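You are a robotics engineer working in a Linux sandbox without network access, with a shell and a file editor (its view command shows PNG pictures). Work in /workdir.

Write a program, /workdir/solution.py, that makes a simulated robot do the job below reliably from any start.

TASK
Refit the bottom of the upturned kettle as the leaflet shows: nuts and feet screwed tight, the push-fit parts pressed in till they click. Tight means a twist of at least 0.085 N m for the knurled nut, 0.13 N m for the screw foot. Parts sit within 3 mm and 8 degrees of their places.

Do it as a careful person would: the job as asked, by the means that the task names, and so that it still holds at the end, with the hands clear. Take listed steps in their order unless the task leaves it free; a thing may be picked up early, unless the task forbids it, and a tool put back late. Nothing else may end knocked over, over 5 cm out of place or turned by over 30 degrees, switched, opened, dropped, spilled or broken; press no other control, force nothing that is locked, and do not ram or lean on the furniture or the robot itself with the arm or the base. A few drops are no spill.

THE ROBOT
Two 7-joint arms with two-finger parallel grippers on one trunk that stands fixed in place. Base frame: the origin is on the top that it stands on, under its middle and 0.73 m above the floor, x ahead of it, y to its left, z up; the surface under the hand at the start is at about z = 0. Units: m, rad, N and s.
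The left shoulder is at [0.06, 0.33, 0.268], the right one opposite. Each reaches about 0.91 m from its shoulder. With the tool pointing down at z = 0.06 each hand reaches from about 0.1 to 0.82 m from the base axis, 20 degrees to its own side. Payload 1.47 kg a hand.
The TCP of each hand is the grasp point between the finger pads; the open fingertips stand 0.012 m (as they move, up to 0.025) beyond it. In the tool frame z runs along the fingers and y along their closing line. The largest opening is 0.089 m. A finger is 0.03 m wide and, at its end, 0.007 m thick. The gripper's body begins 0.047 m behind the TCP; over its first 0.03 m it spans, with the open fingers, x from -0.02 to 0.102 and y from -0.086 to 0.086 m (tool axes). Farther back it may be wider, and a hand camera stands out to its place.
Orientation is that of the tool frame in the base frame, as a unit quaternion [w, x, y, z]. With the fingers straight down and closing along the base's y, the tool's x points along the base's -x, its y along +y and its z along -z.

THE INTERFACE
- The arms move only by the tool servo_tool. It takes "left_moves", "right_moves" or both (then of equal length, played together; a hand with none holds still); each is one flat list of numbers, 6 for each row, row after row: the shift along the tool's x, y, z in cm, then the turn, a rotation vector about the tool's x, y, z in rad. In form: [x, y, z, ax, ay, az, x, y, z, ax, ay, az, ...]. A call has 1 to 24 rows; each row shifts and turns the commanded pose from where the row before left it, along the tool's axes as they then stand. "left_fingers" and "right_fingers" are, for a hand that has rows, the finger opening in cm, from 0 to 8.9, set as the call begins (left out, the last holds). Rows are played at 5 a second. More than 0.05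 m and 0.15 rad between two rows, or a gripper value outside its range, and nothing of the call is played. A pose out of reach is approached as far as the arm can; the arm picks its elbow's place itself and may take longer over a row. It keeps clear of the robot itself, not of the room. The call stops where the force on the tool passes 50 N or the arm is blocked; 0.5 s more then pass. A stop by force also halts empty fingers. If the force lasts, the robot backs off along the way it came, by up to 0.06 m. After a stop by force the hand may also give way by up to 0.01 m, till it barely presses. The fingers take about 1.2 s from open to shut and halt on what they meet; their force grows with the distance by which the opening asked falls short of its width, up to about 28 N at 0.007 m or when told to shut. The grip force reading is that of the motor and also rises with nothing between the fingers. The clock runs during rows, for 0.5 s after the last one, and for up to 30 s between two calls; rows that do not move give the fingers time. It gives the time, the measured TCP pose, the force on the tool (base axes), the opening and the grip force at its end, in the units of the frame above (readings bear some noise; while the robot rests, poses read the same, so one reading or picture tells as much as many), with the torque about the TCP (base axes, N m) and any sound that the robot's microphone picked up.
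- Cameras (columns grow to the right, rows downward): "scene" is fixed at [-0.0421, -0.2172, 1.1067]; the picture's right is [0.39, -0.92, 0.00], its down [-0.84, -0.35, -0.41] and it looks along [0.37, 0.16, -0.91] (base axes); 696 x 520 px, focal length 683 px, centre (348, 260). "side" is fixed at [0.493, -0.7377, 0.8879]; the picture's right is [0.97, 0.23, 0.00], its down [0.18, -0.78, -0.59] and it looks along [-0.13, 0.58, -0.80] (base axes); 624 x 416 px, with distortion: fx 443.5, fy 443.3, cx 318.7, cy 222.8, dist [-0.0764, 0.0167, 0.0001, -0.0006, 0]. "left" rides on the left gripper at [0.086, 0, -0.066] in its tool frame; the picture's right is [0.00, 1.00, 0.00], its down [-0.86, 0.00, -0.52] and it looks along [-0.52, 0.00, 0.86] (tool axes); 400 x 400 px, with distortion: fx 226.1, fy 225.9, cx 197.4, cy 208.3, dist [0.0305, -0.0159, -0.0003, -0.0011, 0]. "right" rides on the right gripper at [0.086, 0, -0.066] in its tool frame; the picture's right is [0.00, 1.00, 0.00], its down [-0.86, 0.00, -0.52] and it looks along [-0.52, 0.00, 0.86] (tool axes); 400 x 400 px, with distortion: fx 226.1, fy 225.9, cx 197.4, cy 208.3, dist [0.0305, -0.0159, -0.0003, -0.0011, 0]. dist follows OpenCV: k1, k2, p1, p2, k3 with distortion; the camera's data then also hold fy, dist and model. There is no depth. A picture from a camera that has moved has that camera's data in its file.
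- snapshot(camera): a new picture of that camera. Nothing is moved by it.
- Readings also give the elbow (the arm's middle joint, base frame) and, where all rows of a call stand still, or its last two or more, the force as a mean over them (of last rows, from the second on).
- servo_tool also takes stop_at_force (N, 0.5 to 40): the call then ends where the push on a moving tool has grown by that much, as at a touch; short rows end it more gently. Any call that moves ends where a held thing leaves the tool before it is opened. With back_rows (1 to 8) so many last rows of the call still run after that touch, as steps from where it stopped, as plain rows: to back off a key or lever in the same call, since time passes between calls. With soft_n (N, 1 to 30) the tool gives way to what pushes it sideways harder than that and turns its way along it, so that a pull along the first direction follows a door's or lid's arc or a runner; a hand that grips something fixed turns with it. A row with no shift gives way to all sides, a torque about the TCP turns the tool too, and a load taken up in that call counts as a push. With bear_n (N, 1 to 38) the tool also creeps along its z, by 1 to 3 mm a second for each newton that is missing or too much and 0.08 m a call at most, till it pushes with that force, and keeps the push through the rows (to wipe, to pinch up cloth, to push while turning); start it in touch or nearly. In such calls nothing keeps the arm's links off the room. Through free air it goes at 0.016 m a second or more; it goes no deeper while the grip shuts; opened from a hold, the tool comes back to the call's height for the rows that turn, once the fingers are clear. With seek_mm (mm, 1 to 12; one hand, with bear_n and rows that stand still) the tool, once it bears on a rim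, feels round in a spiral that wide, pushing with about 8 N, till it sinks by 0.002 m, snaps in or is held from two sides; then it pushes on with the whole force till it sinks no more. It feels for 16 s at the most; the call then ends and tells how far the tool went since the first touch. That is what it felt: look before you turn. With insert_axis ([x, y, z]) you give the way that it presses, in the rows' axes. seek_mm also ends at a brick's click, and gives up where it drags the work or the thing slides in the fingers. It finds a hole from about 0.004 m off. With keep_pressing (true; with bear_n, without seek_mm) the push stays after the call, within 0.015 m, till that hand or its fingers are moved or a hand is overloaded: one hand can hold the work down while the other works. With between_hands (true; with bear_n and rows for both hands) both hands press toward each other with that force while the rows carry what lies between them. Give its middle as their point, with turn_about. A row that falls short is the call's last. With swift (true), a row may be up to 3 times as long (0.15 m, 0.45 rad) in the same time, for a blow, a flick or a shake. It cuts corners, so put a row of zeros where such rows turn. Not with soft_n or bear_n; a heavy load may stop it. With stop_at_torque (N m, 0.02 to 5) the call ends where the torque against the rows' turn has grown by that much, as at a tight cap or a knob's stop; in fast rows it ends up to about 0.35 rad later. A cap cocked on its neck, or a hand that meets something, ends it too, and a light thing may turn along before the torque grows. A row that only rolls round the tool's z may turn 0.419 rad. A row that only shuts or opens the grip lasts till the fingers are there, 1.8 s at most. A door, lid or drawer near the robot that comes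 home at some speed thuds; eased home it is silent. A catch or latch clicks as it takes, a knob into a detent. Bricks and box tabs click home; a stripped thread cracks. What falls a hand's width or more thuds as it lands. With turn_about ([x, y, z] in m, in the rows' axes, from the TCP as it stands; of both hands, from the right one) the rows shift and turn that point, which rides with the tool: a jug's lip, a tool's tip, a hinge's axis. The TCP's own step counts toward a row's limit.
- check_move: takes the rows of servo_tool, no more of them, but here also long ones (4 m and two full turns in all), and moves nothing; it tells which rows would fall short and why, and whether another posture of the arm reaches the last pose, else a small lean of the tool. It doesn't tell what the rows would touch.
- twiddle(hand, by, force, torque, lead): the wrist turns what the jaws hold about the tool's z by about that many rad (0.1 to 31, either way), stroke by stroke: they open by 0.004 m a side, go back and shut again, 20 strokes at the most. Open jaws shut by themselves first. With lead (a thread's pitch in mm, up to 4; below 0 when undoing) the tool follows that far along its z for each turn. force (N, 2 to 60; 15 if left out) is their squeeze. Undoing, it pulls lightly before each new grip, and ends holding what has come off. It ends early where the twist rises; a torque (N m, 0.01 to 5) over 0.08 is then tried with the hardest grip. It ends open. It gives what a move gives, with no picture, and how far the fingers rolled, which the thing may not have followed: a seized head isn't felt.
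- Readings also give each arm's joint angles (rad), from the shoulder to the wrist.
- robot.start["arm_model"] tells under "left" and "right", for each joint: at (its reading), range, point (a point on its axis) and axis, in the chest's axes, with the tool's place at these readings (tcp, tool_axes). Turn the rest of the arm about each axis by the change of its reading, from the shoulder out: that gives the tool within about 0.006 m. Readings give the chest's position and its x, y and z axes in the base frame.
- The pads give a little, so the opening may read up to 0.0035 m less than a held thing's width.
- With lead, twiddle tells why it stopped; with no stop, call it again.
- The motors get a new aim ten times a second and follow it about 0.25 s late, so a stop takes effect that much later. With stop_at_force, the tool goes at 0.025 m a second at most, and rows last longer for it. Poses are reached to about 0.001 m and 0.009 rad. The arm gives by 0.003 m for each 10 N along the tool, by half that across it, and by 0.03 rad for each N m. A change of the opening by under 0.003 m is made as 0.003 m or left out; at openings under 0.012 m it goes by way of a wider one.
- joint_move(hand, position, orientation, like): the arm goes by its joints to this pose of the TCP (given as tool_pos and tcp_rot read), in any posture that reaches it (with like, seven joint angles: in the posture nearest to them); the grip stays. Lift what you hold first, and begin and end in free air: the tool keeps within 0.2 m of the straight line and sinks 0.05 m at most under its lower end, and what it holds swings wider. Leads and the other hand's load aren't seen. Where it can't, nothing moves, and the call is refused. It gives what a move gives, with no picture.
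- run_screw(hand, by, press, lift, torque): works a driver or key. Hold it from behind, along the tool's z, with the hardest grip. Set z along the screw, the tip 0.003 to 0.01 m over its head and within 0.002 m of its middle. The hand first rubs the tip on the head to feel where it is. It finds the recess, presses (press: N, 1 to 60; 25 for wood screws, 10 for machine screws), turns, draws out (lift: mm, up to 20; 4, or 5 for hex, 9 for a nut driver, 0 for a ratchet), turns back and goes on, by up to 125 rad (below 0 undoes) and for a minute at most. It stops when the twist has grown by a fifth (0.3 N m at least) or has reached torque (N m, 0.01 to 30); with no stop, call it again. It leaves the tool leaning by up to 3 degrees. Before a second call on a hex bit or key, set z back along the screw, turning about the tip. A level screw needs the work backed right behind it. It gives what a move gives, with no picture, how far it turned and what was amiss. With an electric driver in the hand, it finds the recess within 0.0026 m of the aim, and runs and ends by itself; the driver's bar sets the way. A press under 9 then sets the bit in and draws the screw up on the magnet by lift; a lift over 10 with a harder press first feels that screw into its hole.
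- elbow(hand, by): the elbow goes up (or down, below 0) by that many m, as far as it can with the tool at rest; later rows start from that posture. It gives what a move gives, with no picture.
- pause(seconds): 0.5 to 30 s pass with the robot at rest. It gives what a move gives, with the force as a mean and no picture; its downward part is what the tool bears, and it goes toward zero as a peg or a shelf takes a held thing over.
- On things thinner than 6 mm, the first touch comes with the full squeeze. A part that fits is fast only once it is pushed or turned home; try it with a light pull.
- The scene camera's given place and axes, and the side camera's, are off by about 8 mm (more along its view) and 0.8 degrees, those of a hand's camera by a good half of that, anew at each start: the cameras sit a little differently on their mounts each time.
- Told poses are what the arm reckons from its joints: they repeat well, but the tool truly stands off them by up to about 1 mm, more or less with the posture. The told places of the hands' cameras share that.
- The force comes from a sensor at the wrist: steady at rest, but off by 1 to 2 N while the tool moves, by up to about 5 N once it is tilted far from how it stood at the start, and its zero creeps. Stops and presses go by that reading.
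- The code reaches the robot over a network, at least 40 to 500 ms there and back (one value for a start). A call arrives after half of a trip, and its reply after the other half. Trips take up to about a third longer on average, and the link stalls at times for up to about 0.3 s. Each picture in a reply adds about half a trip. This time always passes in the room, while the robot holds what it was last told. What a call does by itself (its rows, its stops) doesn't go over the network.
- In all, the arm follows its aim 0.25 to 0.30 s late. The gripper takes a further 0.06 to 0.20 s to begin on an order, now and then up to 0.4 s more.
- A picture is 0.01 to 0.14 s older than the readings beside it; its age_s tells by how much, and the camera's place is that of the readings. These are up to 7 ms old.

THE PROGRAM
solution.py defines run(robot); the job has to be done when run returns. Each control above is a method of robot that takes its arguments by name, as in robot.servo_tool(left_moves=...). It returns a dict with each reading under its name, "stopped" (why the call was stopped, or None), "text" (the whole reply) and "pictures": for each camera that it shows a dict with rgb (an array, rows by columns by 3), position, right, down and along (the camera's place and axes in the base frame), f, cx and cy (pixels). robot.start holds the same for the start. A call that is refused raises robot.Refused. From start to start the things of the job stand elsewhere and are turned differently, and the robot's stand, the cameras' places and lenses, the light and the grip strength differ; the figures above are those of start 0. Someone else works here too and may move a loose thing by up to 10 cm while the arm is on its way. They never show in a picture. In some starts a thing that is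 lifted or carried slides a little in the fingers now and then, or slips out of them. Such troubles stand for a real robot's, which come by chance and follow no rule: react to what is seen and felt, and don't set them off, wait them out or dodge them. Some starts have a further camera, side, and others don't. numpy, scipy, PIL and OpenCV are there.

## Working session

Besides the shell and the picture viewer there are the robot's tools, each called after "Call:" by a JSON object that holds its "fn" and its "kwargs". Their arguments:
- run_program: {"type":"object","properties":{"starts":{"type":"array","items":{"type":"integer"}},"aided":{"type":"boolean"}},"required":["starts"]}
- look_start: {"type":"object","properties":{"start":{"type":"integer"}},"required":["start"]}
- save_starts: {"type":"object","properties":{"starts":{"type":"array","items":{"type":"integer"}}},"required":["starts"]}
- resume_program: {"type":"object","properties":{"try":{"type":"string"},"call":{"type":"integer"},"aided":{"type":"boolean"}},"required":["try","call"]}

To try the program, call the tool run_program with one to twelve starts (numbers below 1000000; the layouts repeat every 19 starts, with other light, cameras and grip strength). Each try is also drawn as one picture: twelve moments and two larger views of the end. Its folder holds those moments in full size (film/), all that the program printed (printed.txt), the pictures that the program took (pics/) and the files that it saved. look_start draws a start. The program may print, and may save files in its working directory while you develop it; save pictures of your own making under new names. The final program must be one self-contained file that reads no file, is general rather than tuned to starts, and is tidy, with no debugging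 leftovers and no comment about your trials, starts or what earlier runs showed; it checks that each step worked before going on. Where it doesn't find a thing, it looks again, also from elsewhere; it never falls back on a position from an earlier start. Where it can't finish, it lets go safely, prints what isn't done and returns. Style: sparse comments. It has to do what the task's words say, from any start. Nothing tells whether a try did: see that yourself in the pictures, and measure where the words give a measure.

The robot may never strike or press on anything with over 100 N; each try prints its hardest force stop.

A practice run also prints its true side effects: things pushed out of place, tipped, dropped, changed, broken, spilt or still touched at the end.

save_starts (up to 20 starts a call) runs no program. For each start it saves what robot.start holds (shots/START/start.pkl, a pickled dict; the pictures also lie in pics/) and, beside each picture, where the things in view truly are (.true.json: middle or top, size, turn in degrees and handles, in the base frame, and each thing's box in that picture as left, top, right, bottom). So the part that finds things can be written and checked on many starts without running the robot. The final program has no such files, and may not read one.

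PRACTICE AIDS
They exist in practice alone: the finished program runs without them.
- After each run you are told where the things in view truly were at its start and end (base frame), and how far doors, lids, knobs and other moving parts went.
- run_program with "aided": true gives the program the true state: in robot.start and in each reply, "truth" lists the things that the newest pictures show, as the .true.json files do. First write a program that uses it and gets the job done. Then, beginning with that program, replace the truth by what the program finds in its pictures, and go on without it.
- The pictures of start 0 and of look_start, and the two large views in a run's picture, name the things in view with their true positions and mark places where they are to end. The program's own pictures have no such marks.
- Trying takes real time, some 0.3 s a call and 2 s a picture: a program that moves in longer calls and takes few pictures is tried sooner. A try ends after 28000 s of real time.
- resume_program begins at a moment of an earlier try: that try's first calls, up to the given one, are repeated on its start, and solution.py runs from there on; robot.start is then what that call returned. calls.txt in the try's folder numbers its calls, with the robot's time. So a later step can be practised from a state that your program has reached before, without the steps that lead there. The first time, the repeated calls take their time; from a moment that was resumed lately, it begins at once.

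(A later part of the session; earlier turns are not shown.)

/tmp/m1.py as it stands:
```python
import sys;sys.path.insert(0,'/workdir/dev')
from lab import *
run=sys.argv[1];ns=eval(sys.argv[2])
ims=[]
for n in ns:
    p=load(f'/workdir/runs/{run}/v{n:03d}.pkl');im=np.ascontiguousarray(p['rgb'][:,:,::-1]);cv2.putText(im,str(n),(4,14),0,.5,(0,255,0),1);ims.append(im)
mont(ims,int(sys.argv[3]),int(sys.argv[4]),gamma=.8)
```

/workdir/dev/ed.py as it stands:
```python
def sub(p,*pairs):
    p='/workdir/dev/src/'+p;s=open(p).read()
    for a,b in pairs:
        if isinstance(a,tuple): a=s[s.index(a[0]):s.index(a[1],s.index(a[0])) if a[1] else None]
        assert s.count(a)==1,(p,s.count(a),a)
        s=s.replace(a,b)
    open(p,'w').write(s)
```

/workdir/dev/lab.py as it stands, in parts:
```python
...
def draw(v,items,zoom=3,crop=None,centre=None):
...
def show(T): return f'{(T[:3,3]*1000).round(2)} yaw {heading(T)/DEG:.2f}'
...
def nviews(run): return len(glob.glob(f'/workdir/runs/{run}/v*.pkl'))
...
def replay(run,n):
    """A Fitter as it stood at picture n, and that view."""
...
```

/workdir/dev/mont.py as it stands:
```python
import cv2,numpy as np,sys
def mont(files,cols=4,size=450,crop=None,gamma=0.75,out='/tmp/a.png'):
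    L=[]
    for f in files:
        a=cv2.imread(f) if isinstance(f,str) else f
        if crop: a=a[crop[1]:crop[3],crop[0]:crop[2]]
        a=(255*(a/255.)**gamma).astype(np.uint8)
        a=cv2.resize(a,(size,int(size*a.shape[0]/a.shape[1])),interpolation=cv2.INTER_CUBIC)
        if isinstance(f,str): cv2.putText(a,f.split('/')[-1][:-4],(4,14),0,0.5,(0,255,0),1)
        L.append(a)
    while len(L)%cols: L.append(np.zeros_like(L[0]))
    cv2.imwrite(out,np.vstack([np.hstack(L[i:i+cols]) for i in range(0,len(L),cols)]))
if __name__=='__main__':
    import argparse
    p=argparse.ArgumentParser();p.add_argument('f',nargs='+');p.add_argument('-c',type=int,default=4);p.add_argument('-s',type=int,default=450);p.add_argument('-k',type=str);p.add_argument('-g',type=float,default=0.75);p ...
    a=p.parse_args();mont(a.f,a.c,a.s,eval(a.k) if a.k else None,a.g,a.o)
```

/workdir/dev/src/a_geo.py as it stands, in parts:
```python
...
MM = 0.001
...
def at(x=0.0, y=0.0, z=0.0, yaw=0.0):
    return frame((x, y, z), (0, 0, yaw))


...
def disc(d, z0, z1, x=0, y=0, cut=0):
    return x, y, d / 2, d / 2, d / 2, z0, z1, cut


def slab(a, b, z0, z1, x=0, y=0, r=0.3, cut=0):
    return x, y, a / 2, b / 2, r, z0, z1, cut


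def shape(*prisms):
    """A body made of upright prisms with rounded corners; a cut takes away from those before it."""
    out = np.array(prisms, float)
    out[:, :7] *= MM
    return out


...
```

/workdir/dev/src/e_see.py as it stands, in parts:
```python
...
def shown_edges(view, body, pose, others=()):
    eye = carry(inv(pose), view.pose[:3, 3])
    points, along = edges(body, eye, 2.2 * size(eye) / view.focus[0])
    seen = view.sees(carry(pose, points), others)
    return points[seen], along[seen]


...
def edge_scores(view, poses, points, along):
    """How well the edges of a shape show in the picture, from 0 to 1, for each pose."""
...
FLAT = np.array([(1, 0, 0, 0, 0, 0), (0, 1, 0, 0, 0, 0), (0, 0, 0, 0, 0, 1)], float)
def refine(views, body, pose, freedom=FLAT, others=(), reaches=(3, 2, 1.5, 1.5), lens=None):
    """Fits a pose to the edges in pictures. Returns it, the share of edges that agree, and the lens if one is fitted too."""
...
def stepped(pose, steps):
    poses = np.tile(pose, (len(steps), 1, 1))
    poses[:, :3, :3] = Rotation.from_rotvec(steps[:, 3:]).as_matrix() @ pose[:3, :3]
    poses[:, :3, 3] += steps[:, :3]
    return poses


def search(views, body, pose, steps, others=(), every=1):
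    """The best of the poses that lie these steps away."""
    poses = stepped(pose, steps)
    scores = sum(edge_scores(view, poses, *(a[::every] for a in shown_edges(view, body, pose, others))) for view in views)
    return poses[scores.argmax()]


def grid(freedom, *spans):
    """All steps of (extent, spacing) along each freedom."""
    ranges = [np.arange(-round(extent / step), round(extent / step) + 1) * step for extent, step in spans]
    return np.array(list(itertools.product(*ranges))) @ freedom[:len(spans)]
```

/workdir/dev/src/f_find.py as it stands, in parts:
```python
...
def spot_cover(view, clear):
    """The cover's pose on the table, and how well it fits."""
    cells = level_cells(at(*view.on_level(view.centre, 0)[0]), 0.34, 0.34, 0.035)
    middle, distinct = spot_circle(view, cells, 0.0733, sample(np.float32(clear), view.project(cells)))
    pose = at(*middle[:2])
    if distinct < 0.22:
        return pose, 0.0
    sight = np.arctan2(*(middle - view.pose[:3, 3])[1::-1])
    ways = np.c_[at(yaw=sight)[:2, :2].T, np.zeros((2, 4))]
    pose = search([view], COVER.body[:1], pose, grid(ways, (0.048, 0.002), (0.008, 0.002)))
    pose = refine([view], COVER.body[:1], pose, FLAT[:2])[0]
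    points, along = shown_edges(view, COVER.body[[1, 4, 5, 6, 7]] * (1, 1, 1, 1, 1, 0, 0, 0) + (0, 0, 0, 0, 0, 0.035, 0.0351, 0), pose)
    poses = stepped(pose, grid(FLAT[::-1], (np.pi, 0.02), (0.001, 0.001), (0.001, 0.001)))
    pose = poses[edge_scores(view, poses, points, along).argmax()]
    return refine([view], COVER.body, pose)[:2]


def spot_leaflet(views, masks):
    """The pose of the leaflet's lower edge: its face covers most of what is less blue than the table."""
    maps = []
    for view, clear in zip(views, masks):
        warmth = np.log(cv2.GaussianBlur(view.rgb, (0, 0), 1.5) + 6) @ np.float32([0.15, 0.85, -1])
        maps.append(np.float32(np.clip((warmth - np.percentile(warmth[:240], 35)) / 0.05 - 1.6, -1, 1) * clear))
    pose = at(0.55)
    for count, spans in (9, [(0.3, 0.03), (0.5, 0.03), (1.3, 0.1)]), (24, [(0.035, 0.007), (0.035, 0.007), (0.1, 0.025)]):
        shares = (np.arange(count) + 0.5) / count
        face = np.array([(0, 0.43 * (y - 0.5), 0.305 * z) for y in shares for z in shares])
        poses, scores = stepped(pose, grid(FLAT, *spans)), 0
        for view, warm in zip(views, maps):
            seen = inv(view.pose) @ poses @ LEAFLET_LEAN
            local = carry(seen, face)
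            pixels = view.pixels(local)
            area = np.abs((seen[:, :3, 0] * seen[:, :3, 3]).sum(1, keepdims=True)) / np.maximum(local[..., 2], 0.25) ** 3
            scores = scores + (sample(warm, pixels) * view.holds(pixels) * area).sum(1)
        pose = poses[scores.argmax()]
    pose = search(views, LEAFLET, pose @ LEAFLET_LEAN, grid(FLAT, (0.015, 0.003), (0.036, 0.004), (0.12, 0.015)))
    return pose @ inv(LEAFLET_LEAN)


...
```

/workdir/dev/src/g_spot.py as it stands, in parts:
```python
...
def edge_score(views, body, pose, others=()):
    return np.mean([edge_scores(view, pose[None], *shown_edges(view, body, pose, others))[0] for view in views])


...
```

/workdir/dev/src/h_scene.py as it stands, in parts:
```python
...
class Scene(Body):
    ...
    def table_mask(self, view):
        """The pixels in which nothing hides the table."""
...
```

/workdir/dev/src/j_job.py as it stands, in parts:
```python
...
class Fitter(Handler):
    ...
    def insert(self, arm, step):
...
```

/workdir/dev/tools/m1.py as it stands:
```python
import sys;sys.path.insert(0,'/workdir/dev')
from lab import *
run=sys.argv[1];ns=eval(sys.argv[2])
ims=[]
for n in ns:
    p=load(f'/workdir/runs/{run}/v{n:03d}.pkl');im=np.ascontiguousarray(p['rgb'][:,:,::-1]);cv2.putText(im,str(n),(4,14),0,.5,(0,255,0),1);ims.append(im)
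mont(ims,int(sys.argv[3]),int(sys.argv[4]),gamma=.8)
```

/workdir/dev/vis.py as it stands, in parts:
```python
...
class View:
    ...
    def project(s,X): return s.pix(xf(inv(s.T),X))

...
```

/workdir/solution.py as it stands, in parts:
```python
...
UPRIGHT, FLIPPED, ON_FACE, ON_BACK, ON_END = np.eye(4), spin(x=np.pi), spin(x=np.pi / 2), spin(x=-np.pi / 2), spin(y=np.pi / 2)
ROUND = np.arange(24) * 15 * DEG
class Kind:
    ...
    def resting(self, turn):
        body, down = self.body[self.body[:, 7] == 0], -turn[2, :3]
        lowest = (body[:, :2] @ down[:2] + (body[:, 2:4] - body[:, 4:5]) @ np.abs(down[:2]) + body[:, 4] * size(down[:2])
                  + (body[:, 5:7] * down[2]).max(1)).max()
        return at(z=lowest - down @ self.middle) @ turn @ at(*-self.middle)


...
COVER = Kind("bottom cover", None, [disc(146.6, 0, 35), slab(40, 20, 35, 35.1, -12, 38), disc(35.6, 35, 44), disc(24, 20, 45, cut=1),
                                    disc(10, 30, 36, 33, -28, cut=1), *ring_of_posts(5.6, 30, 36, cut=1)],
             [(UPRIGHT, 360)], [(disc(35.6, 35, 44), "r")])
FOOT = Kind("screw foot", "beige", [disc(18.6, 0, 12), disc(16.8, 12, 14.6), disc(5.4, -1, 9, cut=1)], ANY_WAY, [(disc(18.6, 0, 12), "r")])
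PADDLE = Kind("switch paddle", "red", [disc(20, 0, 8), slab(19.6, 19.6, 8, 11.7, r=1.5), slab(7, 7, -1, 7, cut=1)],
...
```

```bash
cd /workdir && cat /tmp/tt.py; cat dev/lab.py; python3 /tmp/tt.py 040_start89 "bottom cover" 111 190 | head -60; python3 /tmp/m1.py 040_start89 "[111,112,113,114,115,116]" 3 400
```

```text
import sys;sys.path.insert(0,'/workdir/dev')
from lab import *
# truth of a thing in the kettle's frame: run name n0 n1
run,name=sys.argv[1:3];last=None
for n in range(int(sys.argv[3]),int(sys.argv[4])+1):
    try:p=load(f'/workdir/runs/{run}/v{n:03d}.pkl')
    except Exception: break
    o=[((carry(inv(p['scene']['kettle']),np.array(q['centre']))*1000).round(1).tolist(),q['tilt'],q['yaw']) for q in p['truth'] or [] if name in q['name']]
    if str(o)!=last: print(n,p['hand'][0],round(heading(inv(p['scene']['kettle'])@state(p).pose)/DEG),o)
    last=str(o)
import os;os.environ.setdefault('OMP_NUM_THREADS','1');os.environ.setdefault('OPENBLAS_NUM_THREADS','1')
import glob,pickle,time,sys,json
for _f in sorted(glob.glob('/workdir/dev/src/*.py')): exec(compile(open(_f).read(),_f,'exec'))
sys.path.insert(0,'/workdir/dev')
from mont import mont
def load(f): return pickle.load(open(f,'rb'))
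CAL0=dict(zip(('left','right'),load('/workdir/dev/cal0.pkl')))
class Snap: pass
def state(p):
    st=p['state'];h=min(('left','right'),key=lambda h:size(np.array(st[h+'_tool_pos'])-p['position']));a=Snap();w,x,y,z=st[h+'_tcp_rot']
    a.name=h;a.pose=at(*st[h+'_tool_pos']);a.pose[:3,:3]=Rotation.from_quat([x,y,z,w]).as_matrix();a.opening=min(st[h+'_gripper_width'],.0889);return a
def view0(f,cal=CAL0):
    p=load(f);a=state(p);v=View(p,cal[a.name],hand_solids(a));v.arm=a;return v
def draw(v,items,zoom=3,crop=None,centre=None):
    im=cv2.resize(np.uint8(v.rgb[:,:,::-1]),None,fx=zoom,fy=zoom,interpolation=cv2.INTER_CUBIC);allp=[]
    for k,(pose,body) in enumerate(items):
        uv=v.project(carry(pose,shown_edges(v,body,pose,[o for j,o in enumerate(items) if j!=k])[0]));allp.append(uv)
        for u in uv: cv2.circle(im,tuple(int(a*16) for a in (u+.5)*zoom-.5),13,[(0,255,0),(0,255,255),(255,0,255)][k%3],-1,cv2.LINE_AA,4)
    if crop:
        if centre is None: centre=(allp[0].min(0)+allp[0].max(0))/2 if len(allp[0]) else (200,200)
        c=np.clip(centre,crop/2,400-crop/2).astype(int)-crop//2; im=im[c[1]*zoom:(c[1]+crop)*zoom,c[0]*zoom:(c[0]+crop)*zoom]
    return im
KET=at(0.40485,-0.12038,0.1547,-np.pi/2)
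def show(T): return f'{(T[:3,3]*1000).round(2)} yaw {heading(T)/DEG:.2f}'
STARTS=list(range(19))+[19,22,27,1008,5003]
def sviews(i):
    s=load(f'/workdir/shots/{i}/start.pkl');out=[]
    for h in('left','right'):
        p=dict(s['pictures'][h]);p['state']=s;a=state(p);v=View(p,screens=hand_solids(a));v.arm=a;out.append(v)
    return out
def rview(run,n,lens=None):
    p=load(f'/workdir/runs/{run}/v{n:03d}.pkl');h=p['hand'];st=p['state']
    class R: pass
    r=R();r.start=dict(st);r.start['arm_model']=ARM_MODEL(run)
    b=Scene(r);arm=b.arms[h=='right'];arm.lens=p['lens'] if lens is None else lens[h]
    v=b.view(arm,p);v.truth=p['truth'];v.body=b;return v
def ARM_MODEL(run):
    return load('/workdir/shots/0/start.pkl')['arm_model']
RUNS=[f'032_start{i}' for i in (3,4,5,7,8,10,12,14,15,16,17,18)]
def scene_of(run): return load(f'/workdir/runs/{run}/scene.pkl')
def nviews(run): return len(glob.glob(f'/workdir/runs/{run}/v*.pkl'))
def sv(run,n,sc=None):
    sc=sc or scene_of(run);v=rview(run,n,sc['lens']);b=v.body
    b.kettle,b.leaflet,b.walls,b.room=sc['kettle'],sc['leaflet'],sc['walls'],sc['room'];return v
def note(*a): print(*a) if os.environ.get('V') else None
def called(*a): pass
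def keep(*a): pass
KN={k.name:k for k in KINDS+[COVER]}
np.set_printoptions(precision=3,suppress=True,linewidth=170)
def replay(run,n):
    """A Fitter as it stood at picture n, and that view."""
    p=load(f'/workdir/runs/{run}/v{n:03d}.pkl');sc=p['scene']
    class R: pass
    r=R();r.start=dict(p['state']);r.start['arm_model']=ARM_MODEL(run)
    f=f'/workdir/runs/{run}/model.pkl'
    if os.path.exists(f): r.start['arm_model']=load(f)
    b=Fitter(r);b.kettle,b.leaflet,b.walls,b.room,b.bare=sc['kettle'],sc['leaflet'],sc['walls'],sc['room'],sc['bare']
    b.fitted=STEPS[:sc['fitted']];b.loose=[Thing(KN[k],T,t) for k,T,t in sc['loose']]
    for a,q in zip(b.arms,sc['parking']): a.lens=sc['lens'][a.name];a.parking=q
    arm=b.arms[p['hand']=='right']
    if sc['held']: t=Thing(KN[sc['held'][0]],sc['held'][1],1);t.width=sc['held'][2];arm.hold(t)
    v=b.view(arm,p);v.truth=p['truth'];return b,v
def tdesc(t): return f"{t.kind.name} {(t.middle*1000).round()} z{t.pose[2,:3].round(0)} {t.trust:.2f}"
111 r 113 [([333.0, 79.8, -132.7], 0, 53.0)]
112 r -133 []
```

View /tmp/a.png

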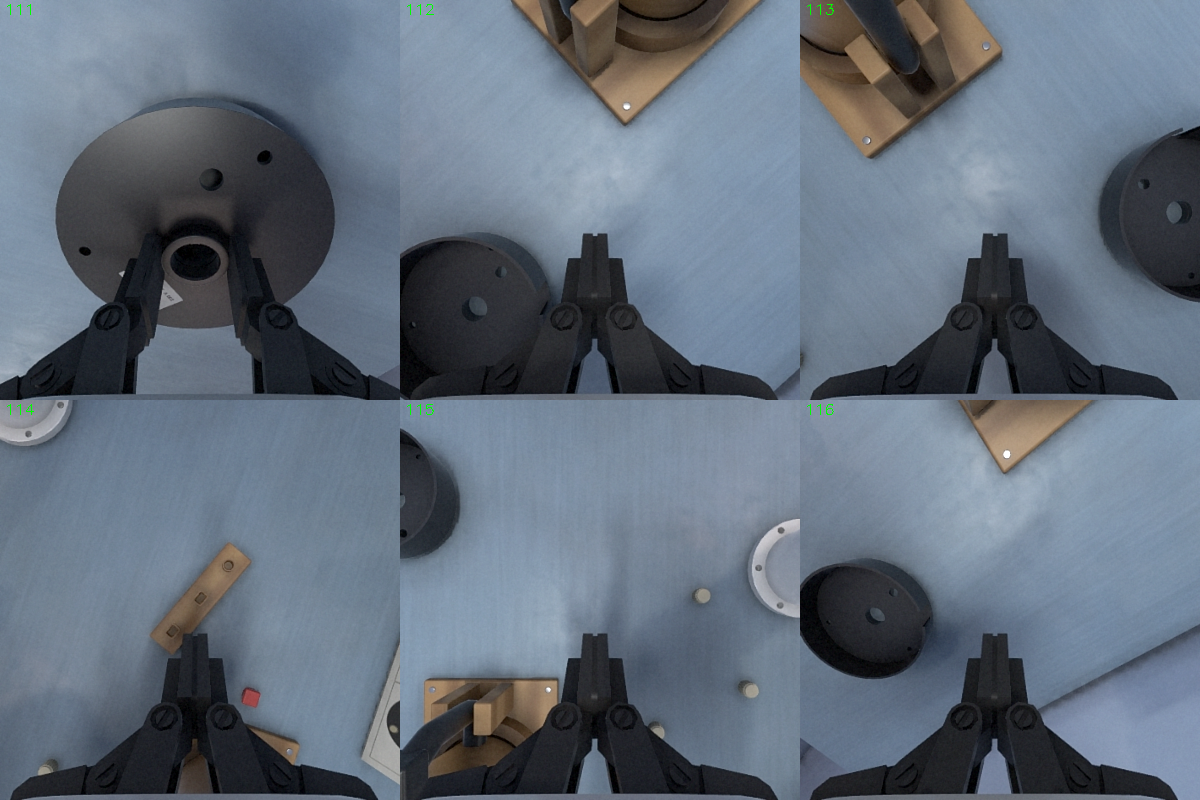

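```bash
cd /workdir && cat > /tmp/c1.py <<'E'
import sys;sys.path.insert(0,'/workdir/dev')
from lab import *
run='040_start89'
for n in range(112,nviews(run)+1):
    b,v=replay(run,n)
    clear=b.table_mask(v)
    pose,agree=spot_cover(v,clear)
    tr=[(np.round(np.array(q['centre'])*1000),q['tilt'],q['yaw']) for q in v.truth or [] if 'cover' in q['name']]
    print(n,show(pose),round(agree,2),tr, v.project(np.array([.53,-.41,.03])).round())
E
python3 /tmp/c1.py; tail -5 runs/040_start89/printed.txt
```

```text
112 [ 580.97 -402.39    0.  ] yaw -121.50 0.22 [] [ 33. 278.]
113 [ 575.52 -414.06    0.  ] yaw 44.07 0.2 [] [352. 240.]
114 [391.54  92.71   0.  ] yaw 0.00 0.0 [] [188. 676.]
115 [ 574.57 -413.07    0.  ] yaw 40.83 0.31 [] [19. 95.]
116 [ 573.25 -417.04    0.  ] yaw -158.38 0.26 [] [ 41. 192.]
117 [ 425.02 -130.12    0.  ] yaw 0.00 0.0 [] [292. 460.]
118 [393.34 139.69   0.  ] yaw 0.00 0.0 [] [773. 233.]
119 [ 573.45 -413.36    0.  ] yaw -44.35 0.34 [] [239. 207.]
120 [ 52.06 155.42   0.  ] yaw 0.00 0.0 [] [157. 684.]
121 [ 263.29 -877.88    0.  ] yaw 0.00 0.0 [] [148. 438.]
122 [495.77 -39.09   0.  ] yaw 0.00 0.0 [] [708. -47.]
123 [671.5  386.13   0.  ] yaw 0.00 0.0 [] [831.   3.]
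124 [268.07 208.36   0.  ] yaw 0.00 0.0 [] [-446.  335.]
125 [16.58  6.4   0.  ] yaw 0.00 0.0 [] [542. 329.]
126 [728.68 415.64   0.  ] yaw 0.00 0.0 [] [435. 476.]
127 [ 264.25 -757.      0.  ] yaw 0.00 0.0 [] [-33. 369.]
128 [-102.68 -341.71    0.  ] yaw 0.00 0.0 [] [-68. 565.]
129 [398.33 127.72   0.  ] yaw 0.00 0.0 [] [ 668. -133.]
130 [ 579.21 -414.99    0.  ] yaw 43.49 0.21 [] [323. 297.]
131 [ 573.86 -416.2     0.  ] yaw -177.35 0.3 [] [259. 210.]
132 [-93.13 141.1    0.  ] yaw 0.00 0.0 [] [306. 648.]
133 [ 541.52 -410.72    0.  ] yaw -175.78 0.3 [] [351. 300.]
134 [380.09 113.66   0.  ] yaw 0.00 0.0 [] [-271.  657.]
135 [732.98 -62.61   0.  ] yaw 0.00 0.0 [] [232. 397.]
136 [ 539.51 -407.29    0.  ] yaw 0.00 0.0 [] [438. 346.]
137 [672.67 387.86   0.  ] yaw 0.00 0.0 [] [831. 486.]
138 [ 50.84 123.33   0.  ] yaw 0.00 0.0 [] [ 41. 655.]
139 [266.4  208.38   0.  ] yaw 0.00 0.0 [] [582. 415.]
140 [ 575.55 -412.09    0.  ] yaw -46.22 0.26 [] [111. 196.]
141 [459.88 109.74   0.  ] yaw 0.00 0.0 [] [ 11. 597.]
142 [  58.46 -140.65    0.  ] yaw 0.00 0.0 [] [178. 520.]
143 [  49.9  -589.45    0.  ] yaw 77.90 0.04 [] [215. 529.]
144 [414.33 328.12   0.  ] yaw 0.00 0.0 [] [-500.  925.]
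145 [272.69  -8.83   0.  ] yaw 0.00 0.0 [] [-402.  470.]
146 [ 276.52 -344.63    0.  ] yaw 0.00 0.0 [] [-135.  408.]
147 [302.15 281.4    0.  ] yaw 0.00 0.0 [] [-691.  449.]
148 [524.03 246.29   0.  ] yaw 0.00 0.0 [] [ 3265. -2107.]
149 [ 715.67 -123.37    0.  ] yaw 0.00 0.0 [] [591.  97.]
150 [ 575.06 -413.13    0.  ] yaw -118.11 0.19 [] [233. 139.]
151 [ 415.38 -122.35    0.  ] yaw 0.00 0.0 [] [ 310. -267.]
152 [396.35 121.85   0.  ] yaw 0.00 0.0 [] [ 157. -612.]
153 [628.5  -82.88   0.  ] yaw 0.00 0.0 [] [197. 591.]
154 [ 571.26 -411.95    0.  ] yaw 82.69 0.28 [] [136. 297.]
155 [177.34 466.95   0.  ] yaw 0.00 0.0 [] [  22. 1426.]
156 [ 573.96 -413.26    0.  ] yaw -41.54 0.21 [] [318. 101.]
157 [110.68 117.7    0.  ] yaw 0.00 0.0 [] [-299.  877.]
158 [669.1  391.51   0.  ] yaw 0.00 0.0 [] [ 545. 1251.]
159 [ -93.22 -121.79    0.  ] yaw 0.00 0.0 [] [225. 926.]
160 [279.08 418.55   0.  ] yaw 0.00 0.0 [] [ 17225. -16903.]
161 [498.83 189.93   0.  ] yaw 0.00 0.0 [] [-492.  731.]
162 [  39.6  -390.73    0.  ] yaw 0.00 0.0 [] [665. 663.]
163 [  83.93 -357.18    0.  ] yaw 0.00 0.0 [] [560.  46.]
164 [ 559.43 -391.14    0.  ] yaw 0.00 0.0 [] [-111.  111.]
165 [487.41 -34.78   0.  ] yaw 0.00 0.0 [] [ 1938. -1334.]
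166 [ 0.49 18.67  0.  ] yaw 0.00 0.0 [] [-316.  852.]
167 [ 222.24 -198.97    0.  ] yaw 0.00 0.0 [] [-232.  533.]
168 [433.14 -33.55   0.  ] yaw 0.00 0.0 [] [ 157. -477.]
169 [ 574.26 -408.37    0.  ] yaw -4.25 0.2 [] [130. 174.]
170 [ 581.33 -429.58    0.  ] yaw 55.72 0.33 [] [ 93. 360.]
sim 1868 real 2008 cpu 216 seeks 1
  369.9  238 TROUBLE stopped (right hand): the held thing left the tool; the commanded pos
  369.9  238 TROUBLE the red link slipped out
  420.0  264 TROUBLE stopped (right hand): the held thing left the tool; the commanded pos
  420.0  264 TROUBLE the red link slipped out
```

```bash
cd /workdir && cat > /tmp/c2.py <<'E'
import sys;sys.path.insert(0,'/workdir/dev')
from lab import *
run='040_start89';ims=[]
for n in (112,116,119,140,150,156):
    b,v=replay(run,n)
    c=v.project(np.array([.574,-.413,.03])); c=np.clip(c,90,310).astype(int)
    im=np.uint8(255*np.clip(v.rgb[c[1]-90:c[1]+90,c[0]-90:c[0]+90,::-1]/170,0,1)**.55)
    ims.append(cv2.resize(im,(450,450),interpolation=cv2.INTER_CUBIC))
cv2.imwrite('/tmp/a.png',np.vstack([np.hstack(ims[:3]),np.hstack(ims[3:])]))
E
python3 /tmp/c2.py
```

```text
(no output)
```

View /tmp/a.png

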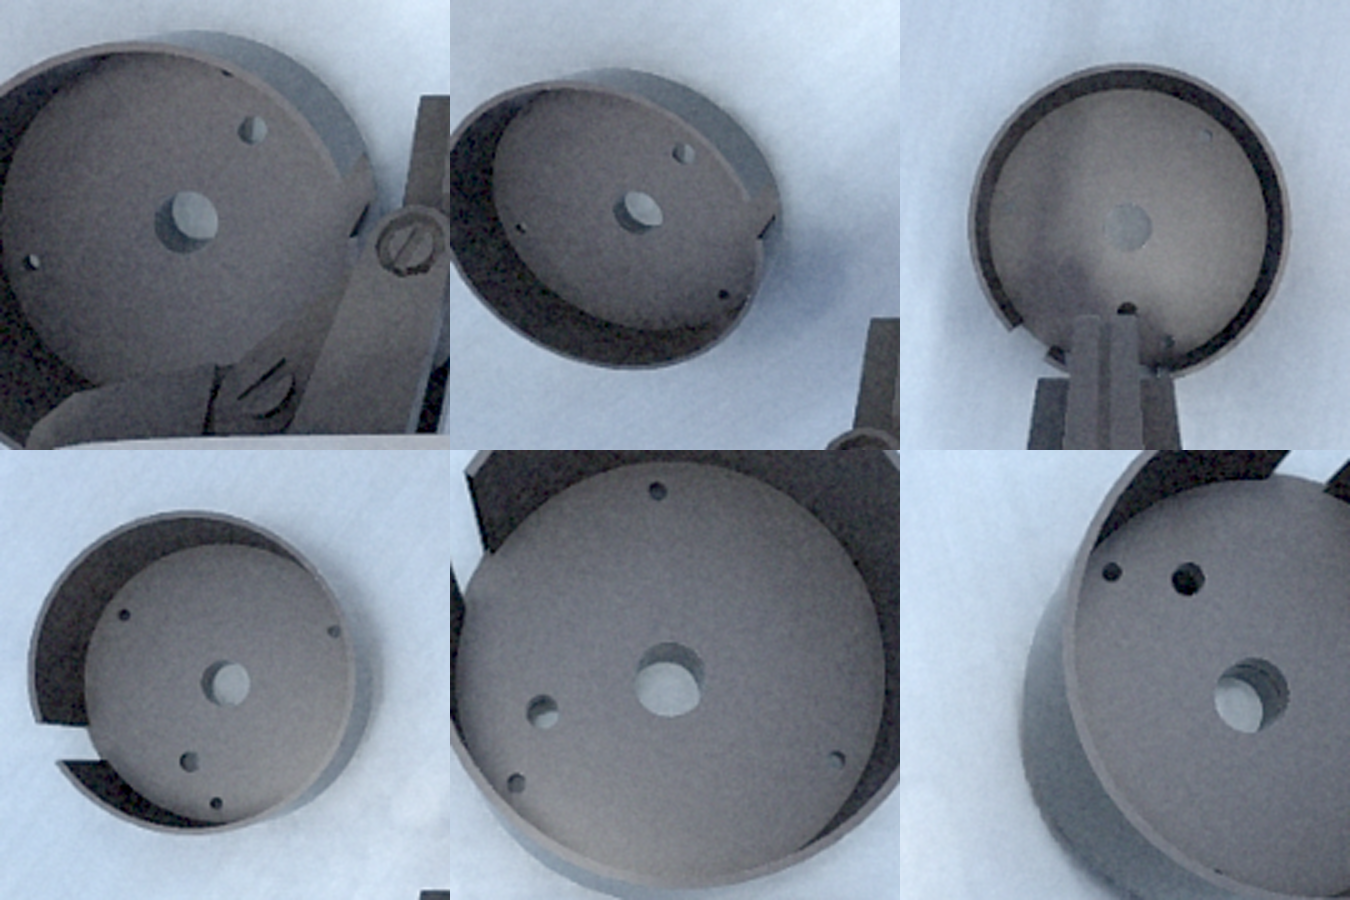

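```bash
cd /workdir && python3 - <<'E'
import sys
sys.path.insert(0,'dev')
from ed import sub
sub('d_parts.py',
 ('''             [(UPRIGHT, 360)], [(disc(35.6, 35, 44), "r")])
''','''             [(UPRIGHT, 360), (FLIPPED, 360)], [(disc(35.6, 35, 44), "r")])
HOLLOW_COVER = np.vstack([COVER.body, shape(disc(141, -1, 31.5, cut=1), slab(20, 26, -1, 31.5, 72, cut=1))])
'''))
sub('f_find.py',
 ('''def spot_leaflet(views, masks):''','''def spot_upturned_cover(view, rough):
    """The same for a cover that lies with its open side up."""
    pose = rough @ COVER.rests[1][0]
    pose = search([view], HOLLOW_COVER[[0, 2, 3, -2]], pose, grid(FLAT, (0.021, 0.0015), (0.021, 0.0015)), every=2)
    steps = grid(FLAT[::-1], (0.14, 0.02), (0.001, 0.001), (0.001, 0.001))
    pose = max((search([view], HOLLOW_COVER, pose @ at(yaw=yaw), steps) for yaw in ROUND), key=lambda T: edge_score([view], HOLLOW_COVER, T))
    return refine([view], HOLLOW_COVER, pose)[:2]


def spot_leaflet(views, masks):'''))
E
cat > /tmp/c1.py <<'E'
import sys;sys.path.insert(0,'/workdir/dev')
from lab import *
run='040_start89';ims=[]
for n in [109,110,111,112,113,115,116,119,130,131,133,140,143,150,154,156,169,170]:
    b,v=replay(run,n)
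    clear=b.table_mask(v)
    pose,agree=spot_cover(v,clear)
    if not agree: continue
    t=time.time();p2,a2=spot_upturned_cover(v,pose)
    print(n,show(pose),round(agree,2),round(edge_score([v],COVER.body,pose),2),'|',show(p2),round(a2,2),round(edge_score([v],HOLLOW_COVER,p2),2),round(time.time()-t,1))
    if n in (112,116,140,150): ims.append(draw(v,[(p2,HOLLOW_COVER)],2,280))
mont(ims,2,560,gamma=.6)
E
python3 /tmp/c1.py
```

```text
110 [ 538.45 -401.46    0.  ] yaw 53.48 0.71 0.63 | [ 543.95 -401.39   44.  ] yaw 169.80 0.23 0.25 3.8
111 [ 538.27 -400.66    0.  ] yaw 53.71 0.5 0.5 | [ 543.05 -404.2    44.  ] yaw -149.79 0.2 0.2 3.4
112 [ 580.97 -402.39    0.  ] yaw -121.50 0.22 0.22 | [ 573.6  -413.47   44.  ] yaw -17.48 0.78 0.55 2.0
113 [ 575.52 -414.06    0.  ] yaw 44.07 0.2 0.24 | [ 574.03 -413.22   44.  ] yaw -44.79 0.71 0.52 2.2
115 [ 574.57 -413.07    0.  ] yaw 40.83 0.31 0.33 | [ 573.36 -412.66   44.  ] yaw -3.02 0.86 0.54 1.3
116 [ 573.25 -417.04    0.  ] yaw -158.38 0.26 0.23 | [ 573.78 -413.94   44.  ] yaw 64.49 0.72 0.54 1.8
119 [ 573.45 -413.36    0.  ] yaw -44.35 0.34 0.29 | [ 573.21 -413.31   44.  ] yaw 104.50 0.78 0.58 2.2
130 [ 579.21 -414.99    0.  ] yaw 43.49 0.21 0.16 | [ 574.7  -413.76   44.  ] yaw -133.28 0.72 0.54 1.7
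131 [ 573.86 -416.2     0.  ] yaw -177.35 0.3 0.24 | [ 573.31 -413.69   44.  ] yaw 62.10 0.85 0.61 1.9
133 [ 541.52 -410.72    0.  ] yaw -175.78 0.3 0.19 | [ 531.72 -409.85   44.  ] yaw -47.69 0.18 0.3 1.7
140 [ 575.55 -412.09    0.  ] yaw -46.22 0.26 0.23 | [ 573.78 -412.69   44.  ] yaw 59.49 0.79 0.59 1.9
143 [  49.9  -589.45    0.  ] yaw 77.90 0.04 0.07 | [  32.67 -586.52   44.  ] yaw 123.05 0.1 0.11 1.7
150 [ 575.06 -413.13    0.  ] yaw -118.11 0.19 0.18 | [ 574.19 -413.7    44.  ] yaw 59.27 0.67 0.55 1.9
154 [ 571.26 -411.95    0.  ] yaw 82.69 0.28 0.27 | [ 573.56 -412.74   44.  ] yaw -179.73 0.84 0.6 2.3
156 [ 573.96 -413.26    0.  ] yaw -41.54 0.21 0.25 | [ 574.29 -412.61   44.  ] yaw -61.30 0.72 0.49 1.6
169 [ 574.26 -408.37    0.  ] yaw -4.25 0.2 0.2 | [ 573.84 -412.85   44.  ] yaw -19.50 0.73 0.61 2.0
170 [ 581.33 -429.58    0.  ] yaw 55.72 0.33 0.32 | [ 573.8  -412.72   44.  ] yaw -176.94 0.75 0.56 1.9
```

View /tmp/a.png

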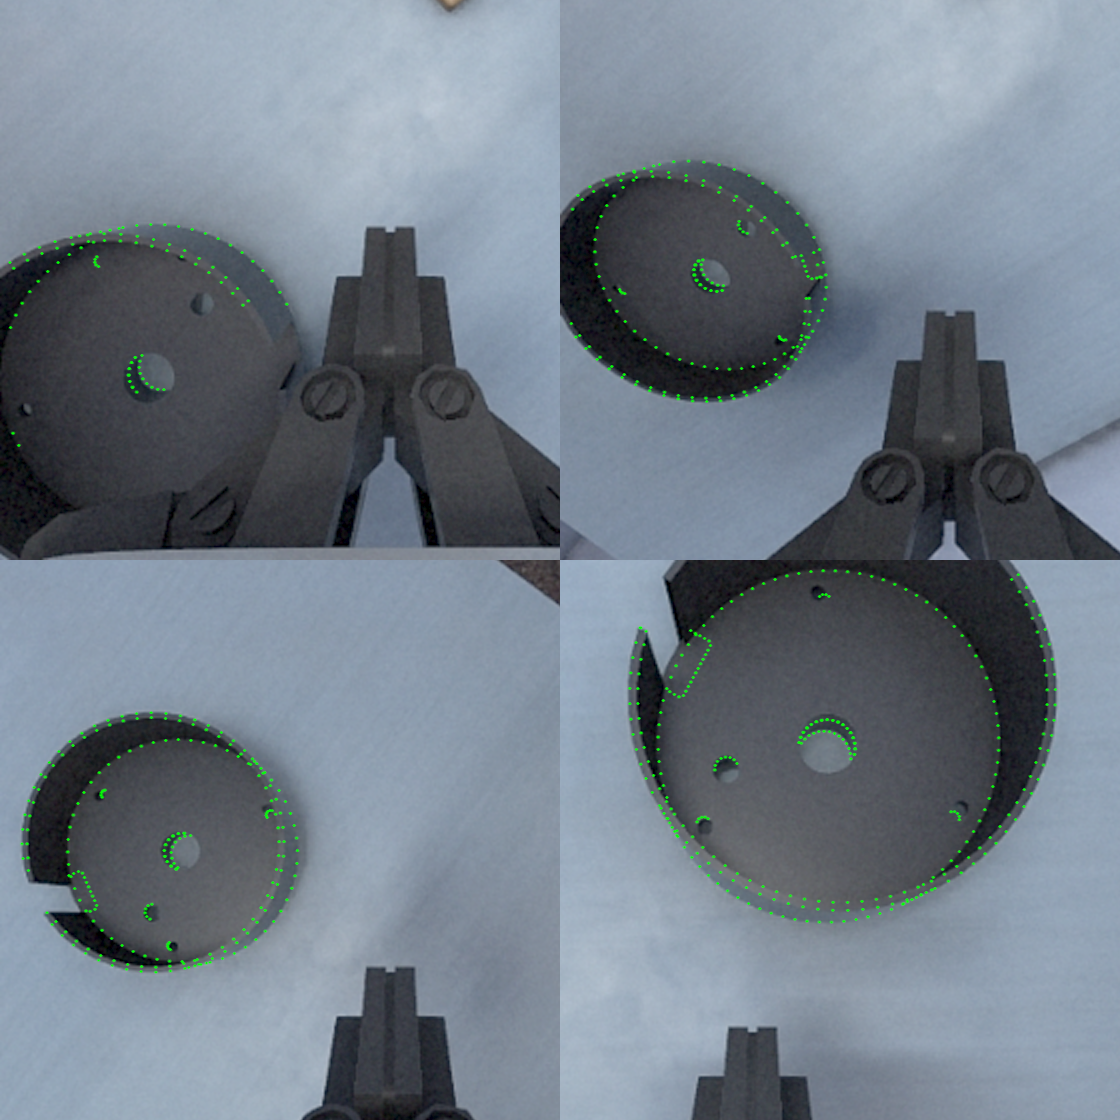

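```bash
cd /workdir && python3 - <<'E'
import sys
sys.path.insert(0,'dev')
from ed import sub
sub('d_parts.py',
 ('''np.vstack([COVER.body, shape(disc(141, -1, 31.5, cut=1), slab(20, 26, -1, 31.5, 72, cut=1))])''',
  '''np.vstack([COVER.body[[0, 2, 3]], shape(disc(141, -1, 31.5, cut=1))])'''))
sub('f_find.py',
 (('''    pose = refine([view], COVER.body[:1], pose, FLAT[:2])[0]''','''def spot_leaflet'''),'''    pose = refine([view], COVER.body[:1], pose, FLAT[:2])[0]
    return refine([view], COVER.body, turn_by_marks(view, pose, COVER.body[[1, 4, 5, 6, 7]], 0.035))[:2]


def spot_upturned_cover(view, rough):
    """The same for a cover that lies with its open side up."""
    pose = search([view], HOLLOW_COVER, rough @ COVER.resting(FLIPPED), grid(FLAT, (0.021, 0.0015), (0.021, 0.0015)), every=2)
    pose, agree, _ = refine([view], HOLLOW_COVER, pose, FLAT[:2])
    return turn_by_marks(view, pose, COVER.body[4:], 0.0315), agree


def turn_by_marks(view, pose, marks, level):
    points, along = shown_edges(view, marks * (1, 1, 1, 1, 1, 0, 0, 0) + (0, 0, 0, 0, 0, level, level + 0.1 * MM, 0), pose)
    poses = stepped(pose, grid(FLAT[::-1], (np.pi, 0.02), (0.001, 0.001), (0.001, 0.001)))
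    return poses[edge_scores(view, poses, points, along).argmax()]


'''))
E
sed -i 's/HOLLOW_COVER)\],2,280/COVER.body)],2,280/' /tmp/c1.py; python3 /tmp/c1.py
```

```text
110 [ 538.45 -401.46    0.  ] yaw 53.48 0.71 0.63 | [ 542.79 -400.4    44.  ] yaw 131.40 0.22 0.24 0.5
111 [ 538.27 -400.66    0.  ] yaw 53.71 0.5 0.5 | [ 542.94 -405.74   44.  ] yaw -155.03 0.15 0.17 0.5
112 [ 580.97 -402.39    0.  ] yaw -121.50 0.22 0.22 | [ 574.56 -412.48   44.  ] yaw -58.47 0.82 0.53 0.2
113 [ 575.52 -414.06    0.  ] yaw 44.07 0.2 0.24 | [ 574.09 -414.17   44.  ] yaw 62.40 0.73 0.5 0.3
115 [ 574.57 -413.07    0.  ] yaw 40.83 0.31 0.33 | [ 574.34 -413.78   44.  ] yaw 61.46 0.85 0.42 0.3
116 [ 573.25 -417.04    0.  ] yaw -158.38 0.26 0.23 | [ 573.77 -414.95   44.  ] yaw 62.96 0.78 0.59 0.5
119 [ 573.45 -413.36    0.  ] yaw -44.35 0.34 0.29 | [ 574.22 -412.3    44.  ] yaw 63.36 0.88 0.6 0.6
130 [ 579.21 -414.99    0.  ] yaw 43.49 0.21 0.16 | [ 573.63 -414.69   44.  ] yaw -175.56 0.79 0.51 0.2
131 [ 573.86 -416.2     0.  ] yaw -177.35 0.3 0.24 | [ 573.32 -412.68   44.  ] yaw 62.33 0.92 0.69 0.4
133 [ 541.52 -410.72    0.  ] yaw -175.78 0.3 0.19 | [ 532.87 -409.58   44.  ] yaw -54.31 0.22 0.3 0.3
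140 [ 575.55 -412.09    0.  ] yaw -46.22 0.26 0.23 | [ 573.77 -412.71   44.  ] yaw 61.49 0.86 0.65 0.6
143 [  49.9  -589.45    0.  ] yaw 77.90 0.04 0.07 | [  34.69 -585.99   44.  ] yaw 166.14 0.1 0.11 0.3
150 [ 575.06 -413.13    0.  ] yaw -118.11 0.19 0.18 | [ 575.19 -413.75   44.  ] yaw 61.98 0.75 0.56 0.4
154 [ 571.26 -411.95    0.  ] yaw 82.69 0.28 0.27 | [ 572.56 -412.76   44.  ] yaw 62.06 0.89 0.54 0.5
156 [ 573.96 -413.26    0.  ] yaw -41.54 0.21 0.25 | [ 575.29 -411.63   44.  ] yaw -56.43 0.72 0.37 0.4
169 [ 574.26 -408.37    0.  ] yaw -4.25 0.2 0.2 | [ 573.87 -412.87   44.  ] yaw 62.22 0.83 0.69 0.4
170 [ 581.33 -429.58    0.  ] yaw 55.72 0.33 0.32 | [ 572.84 -412.7    44.  ] yaw 61.45 0.79 0.49 0.4
```

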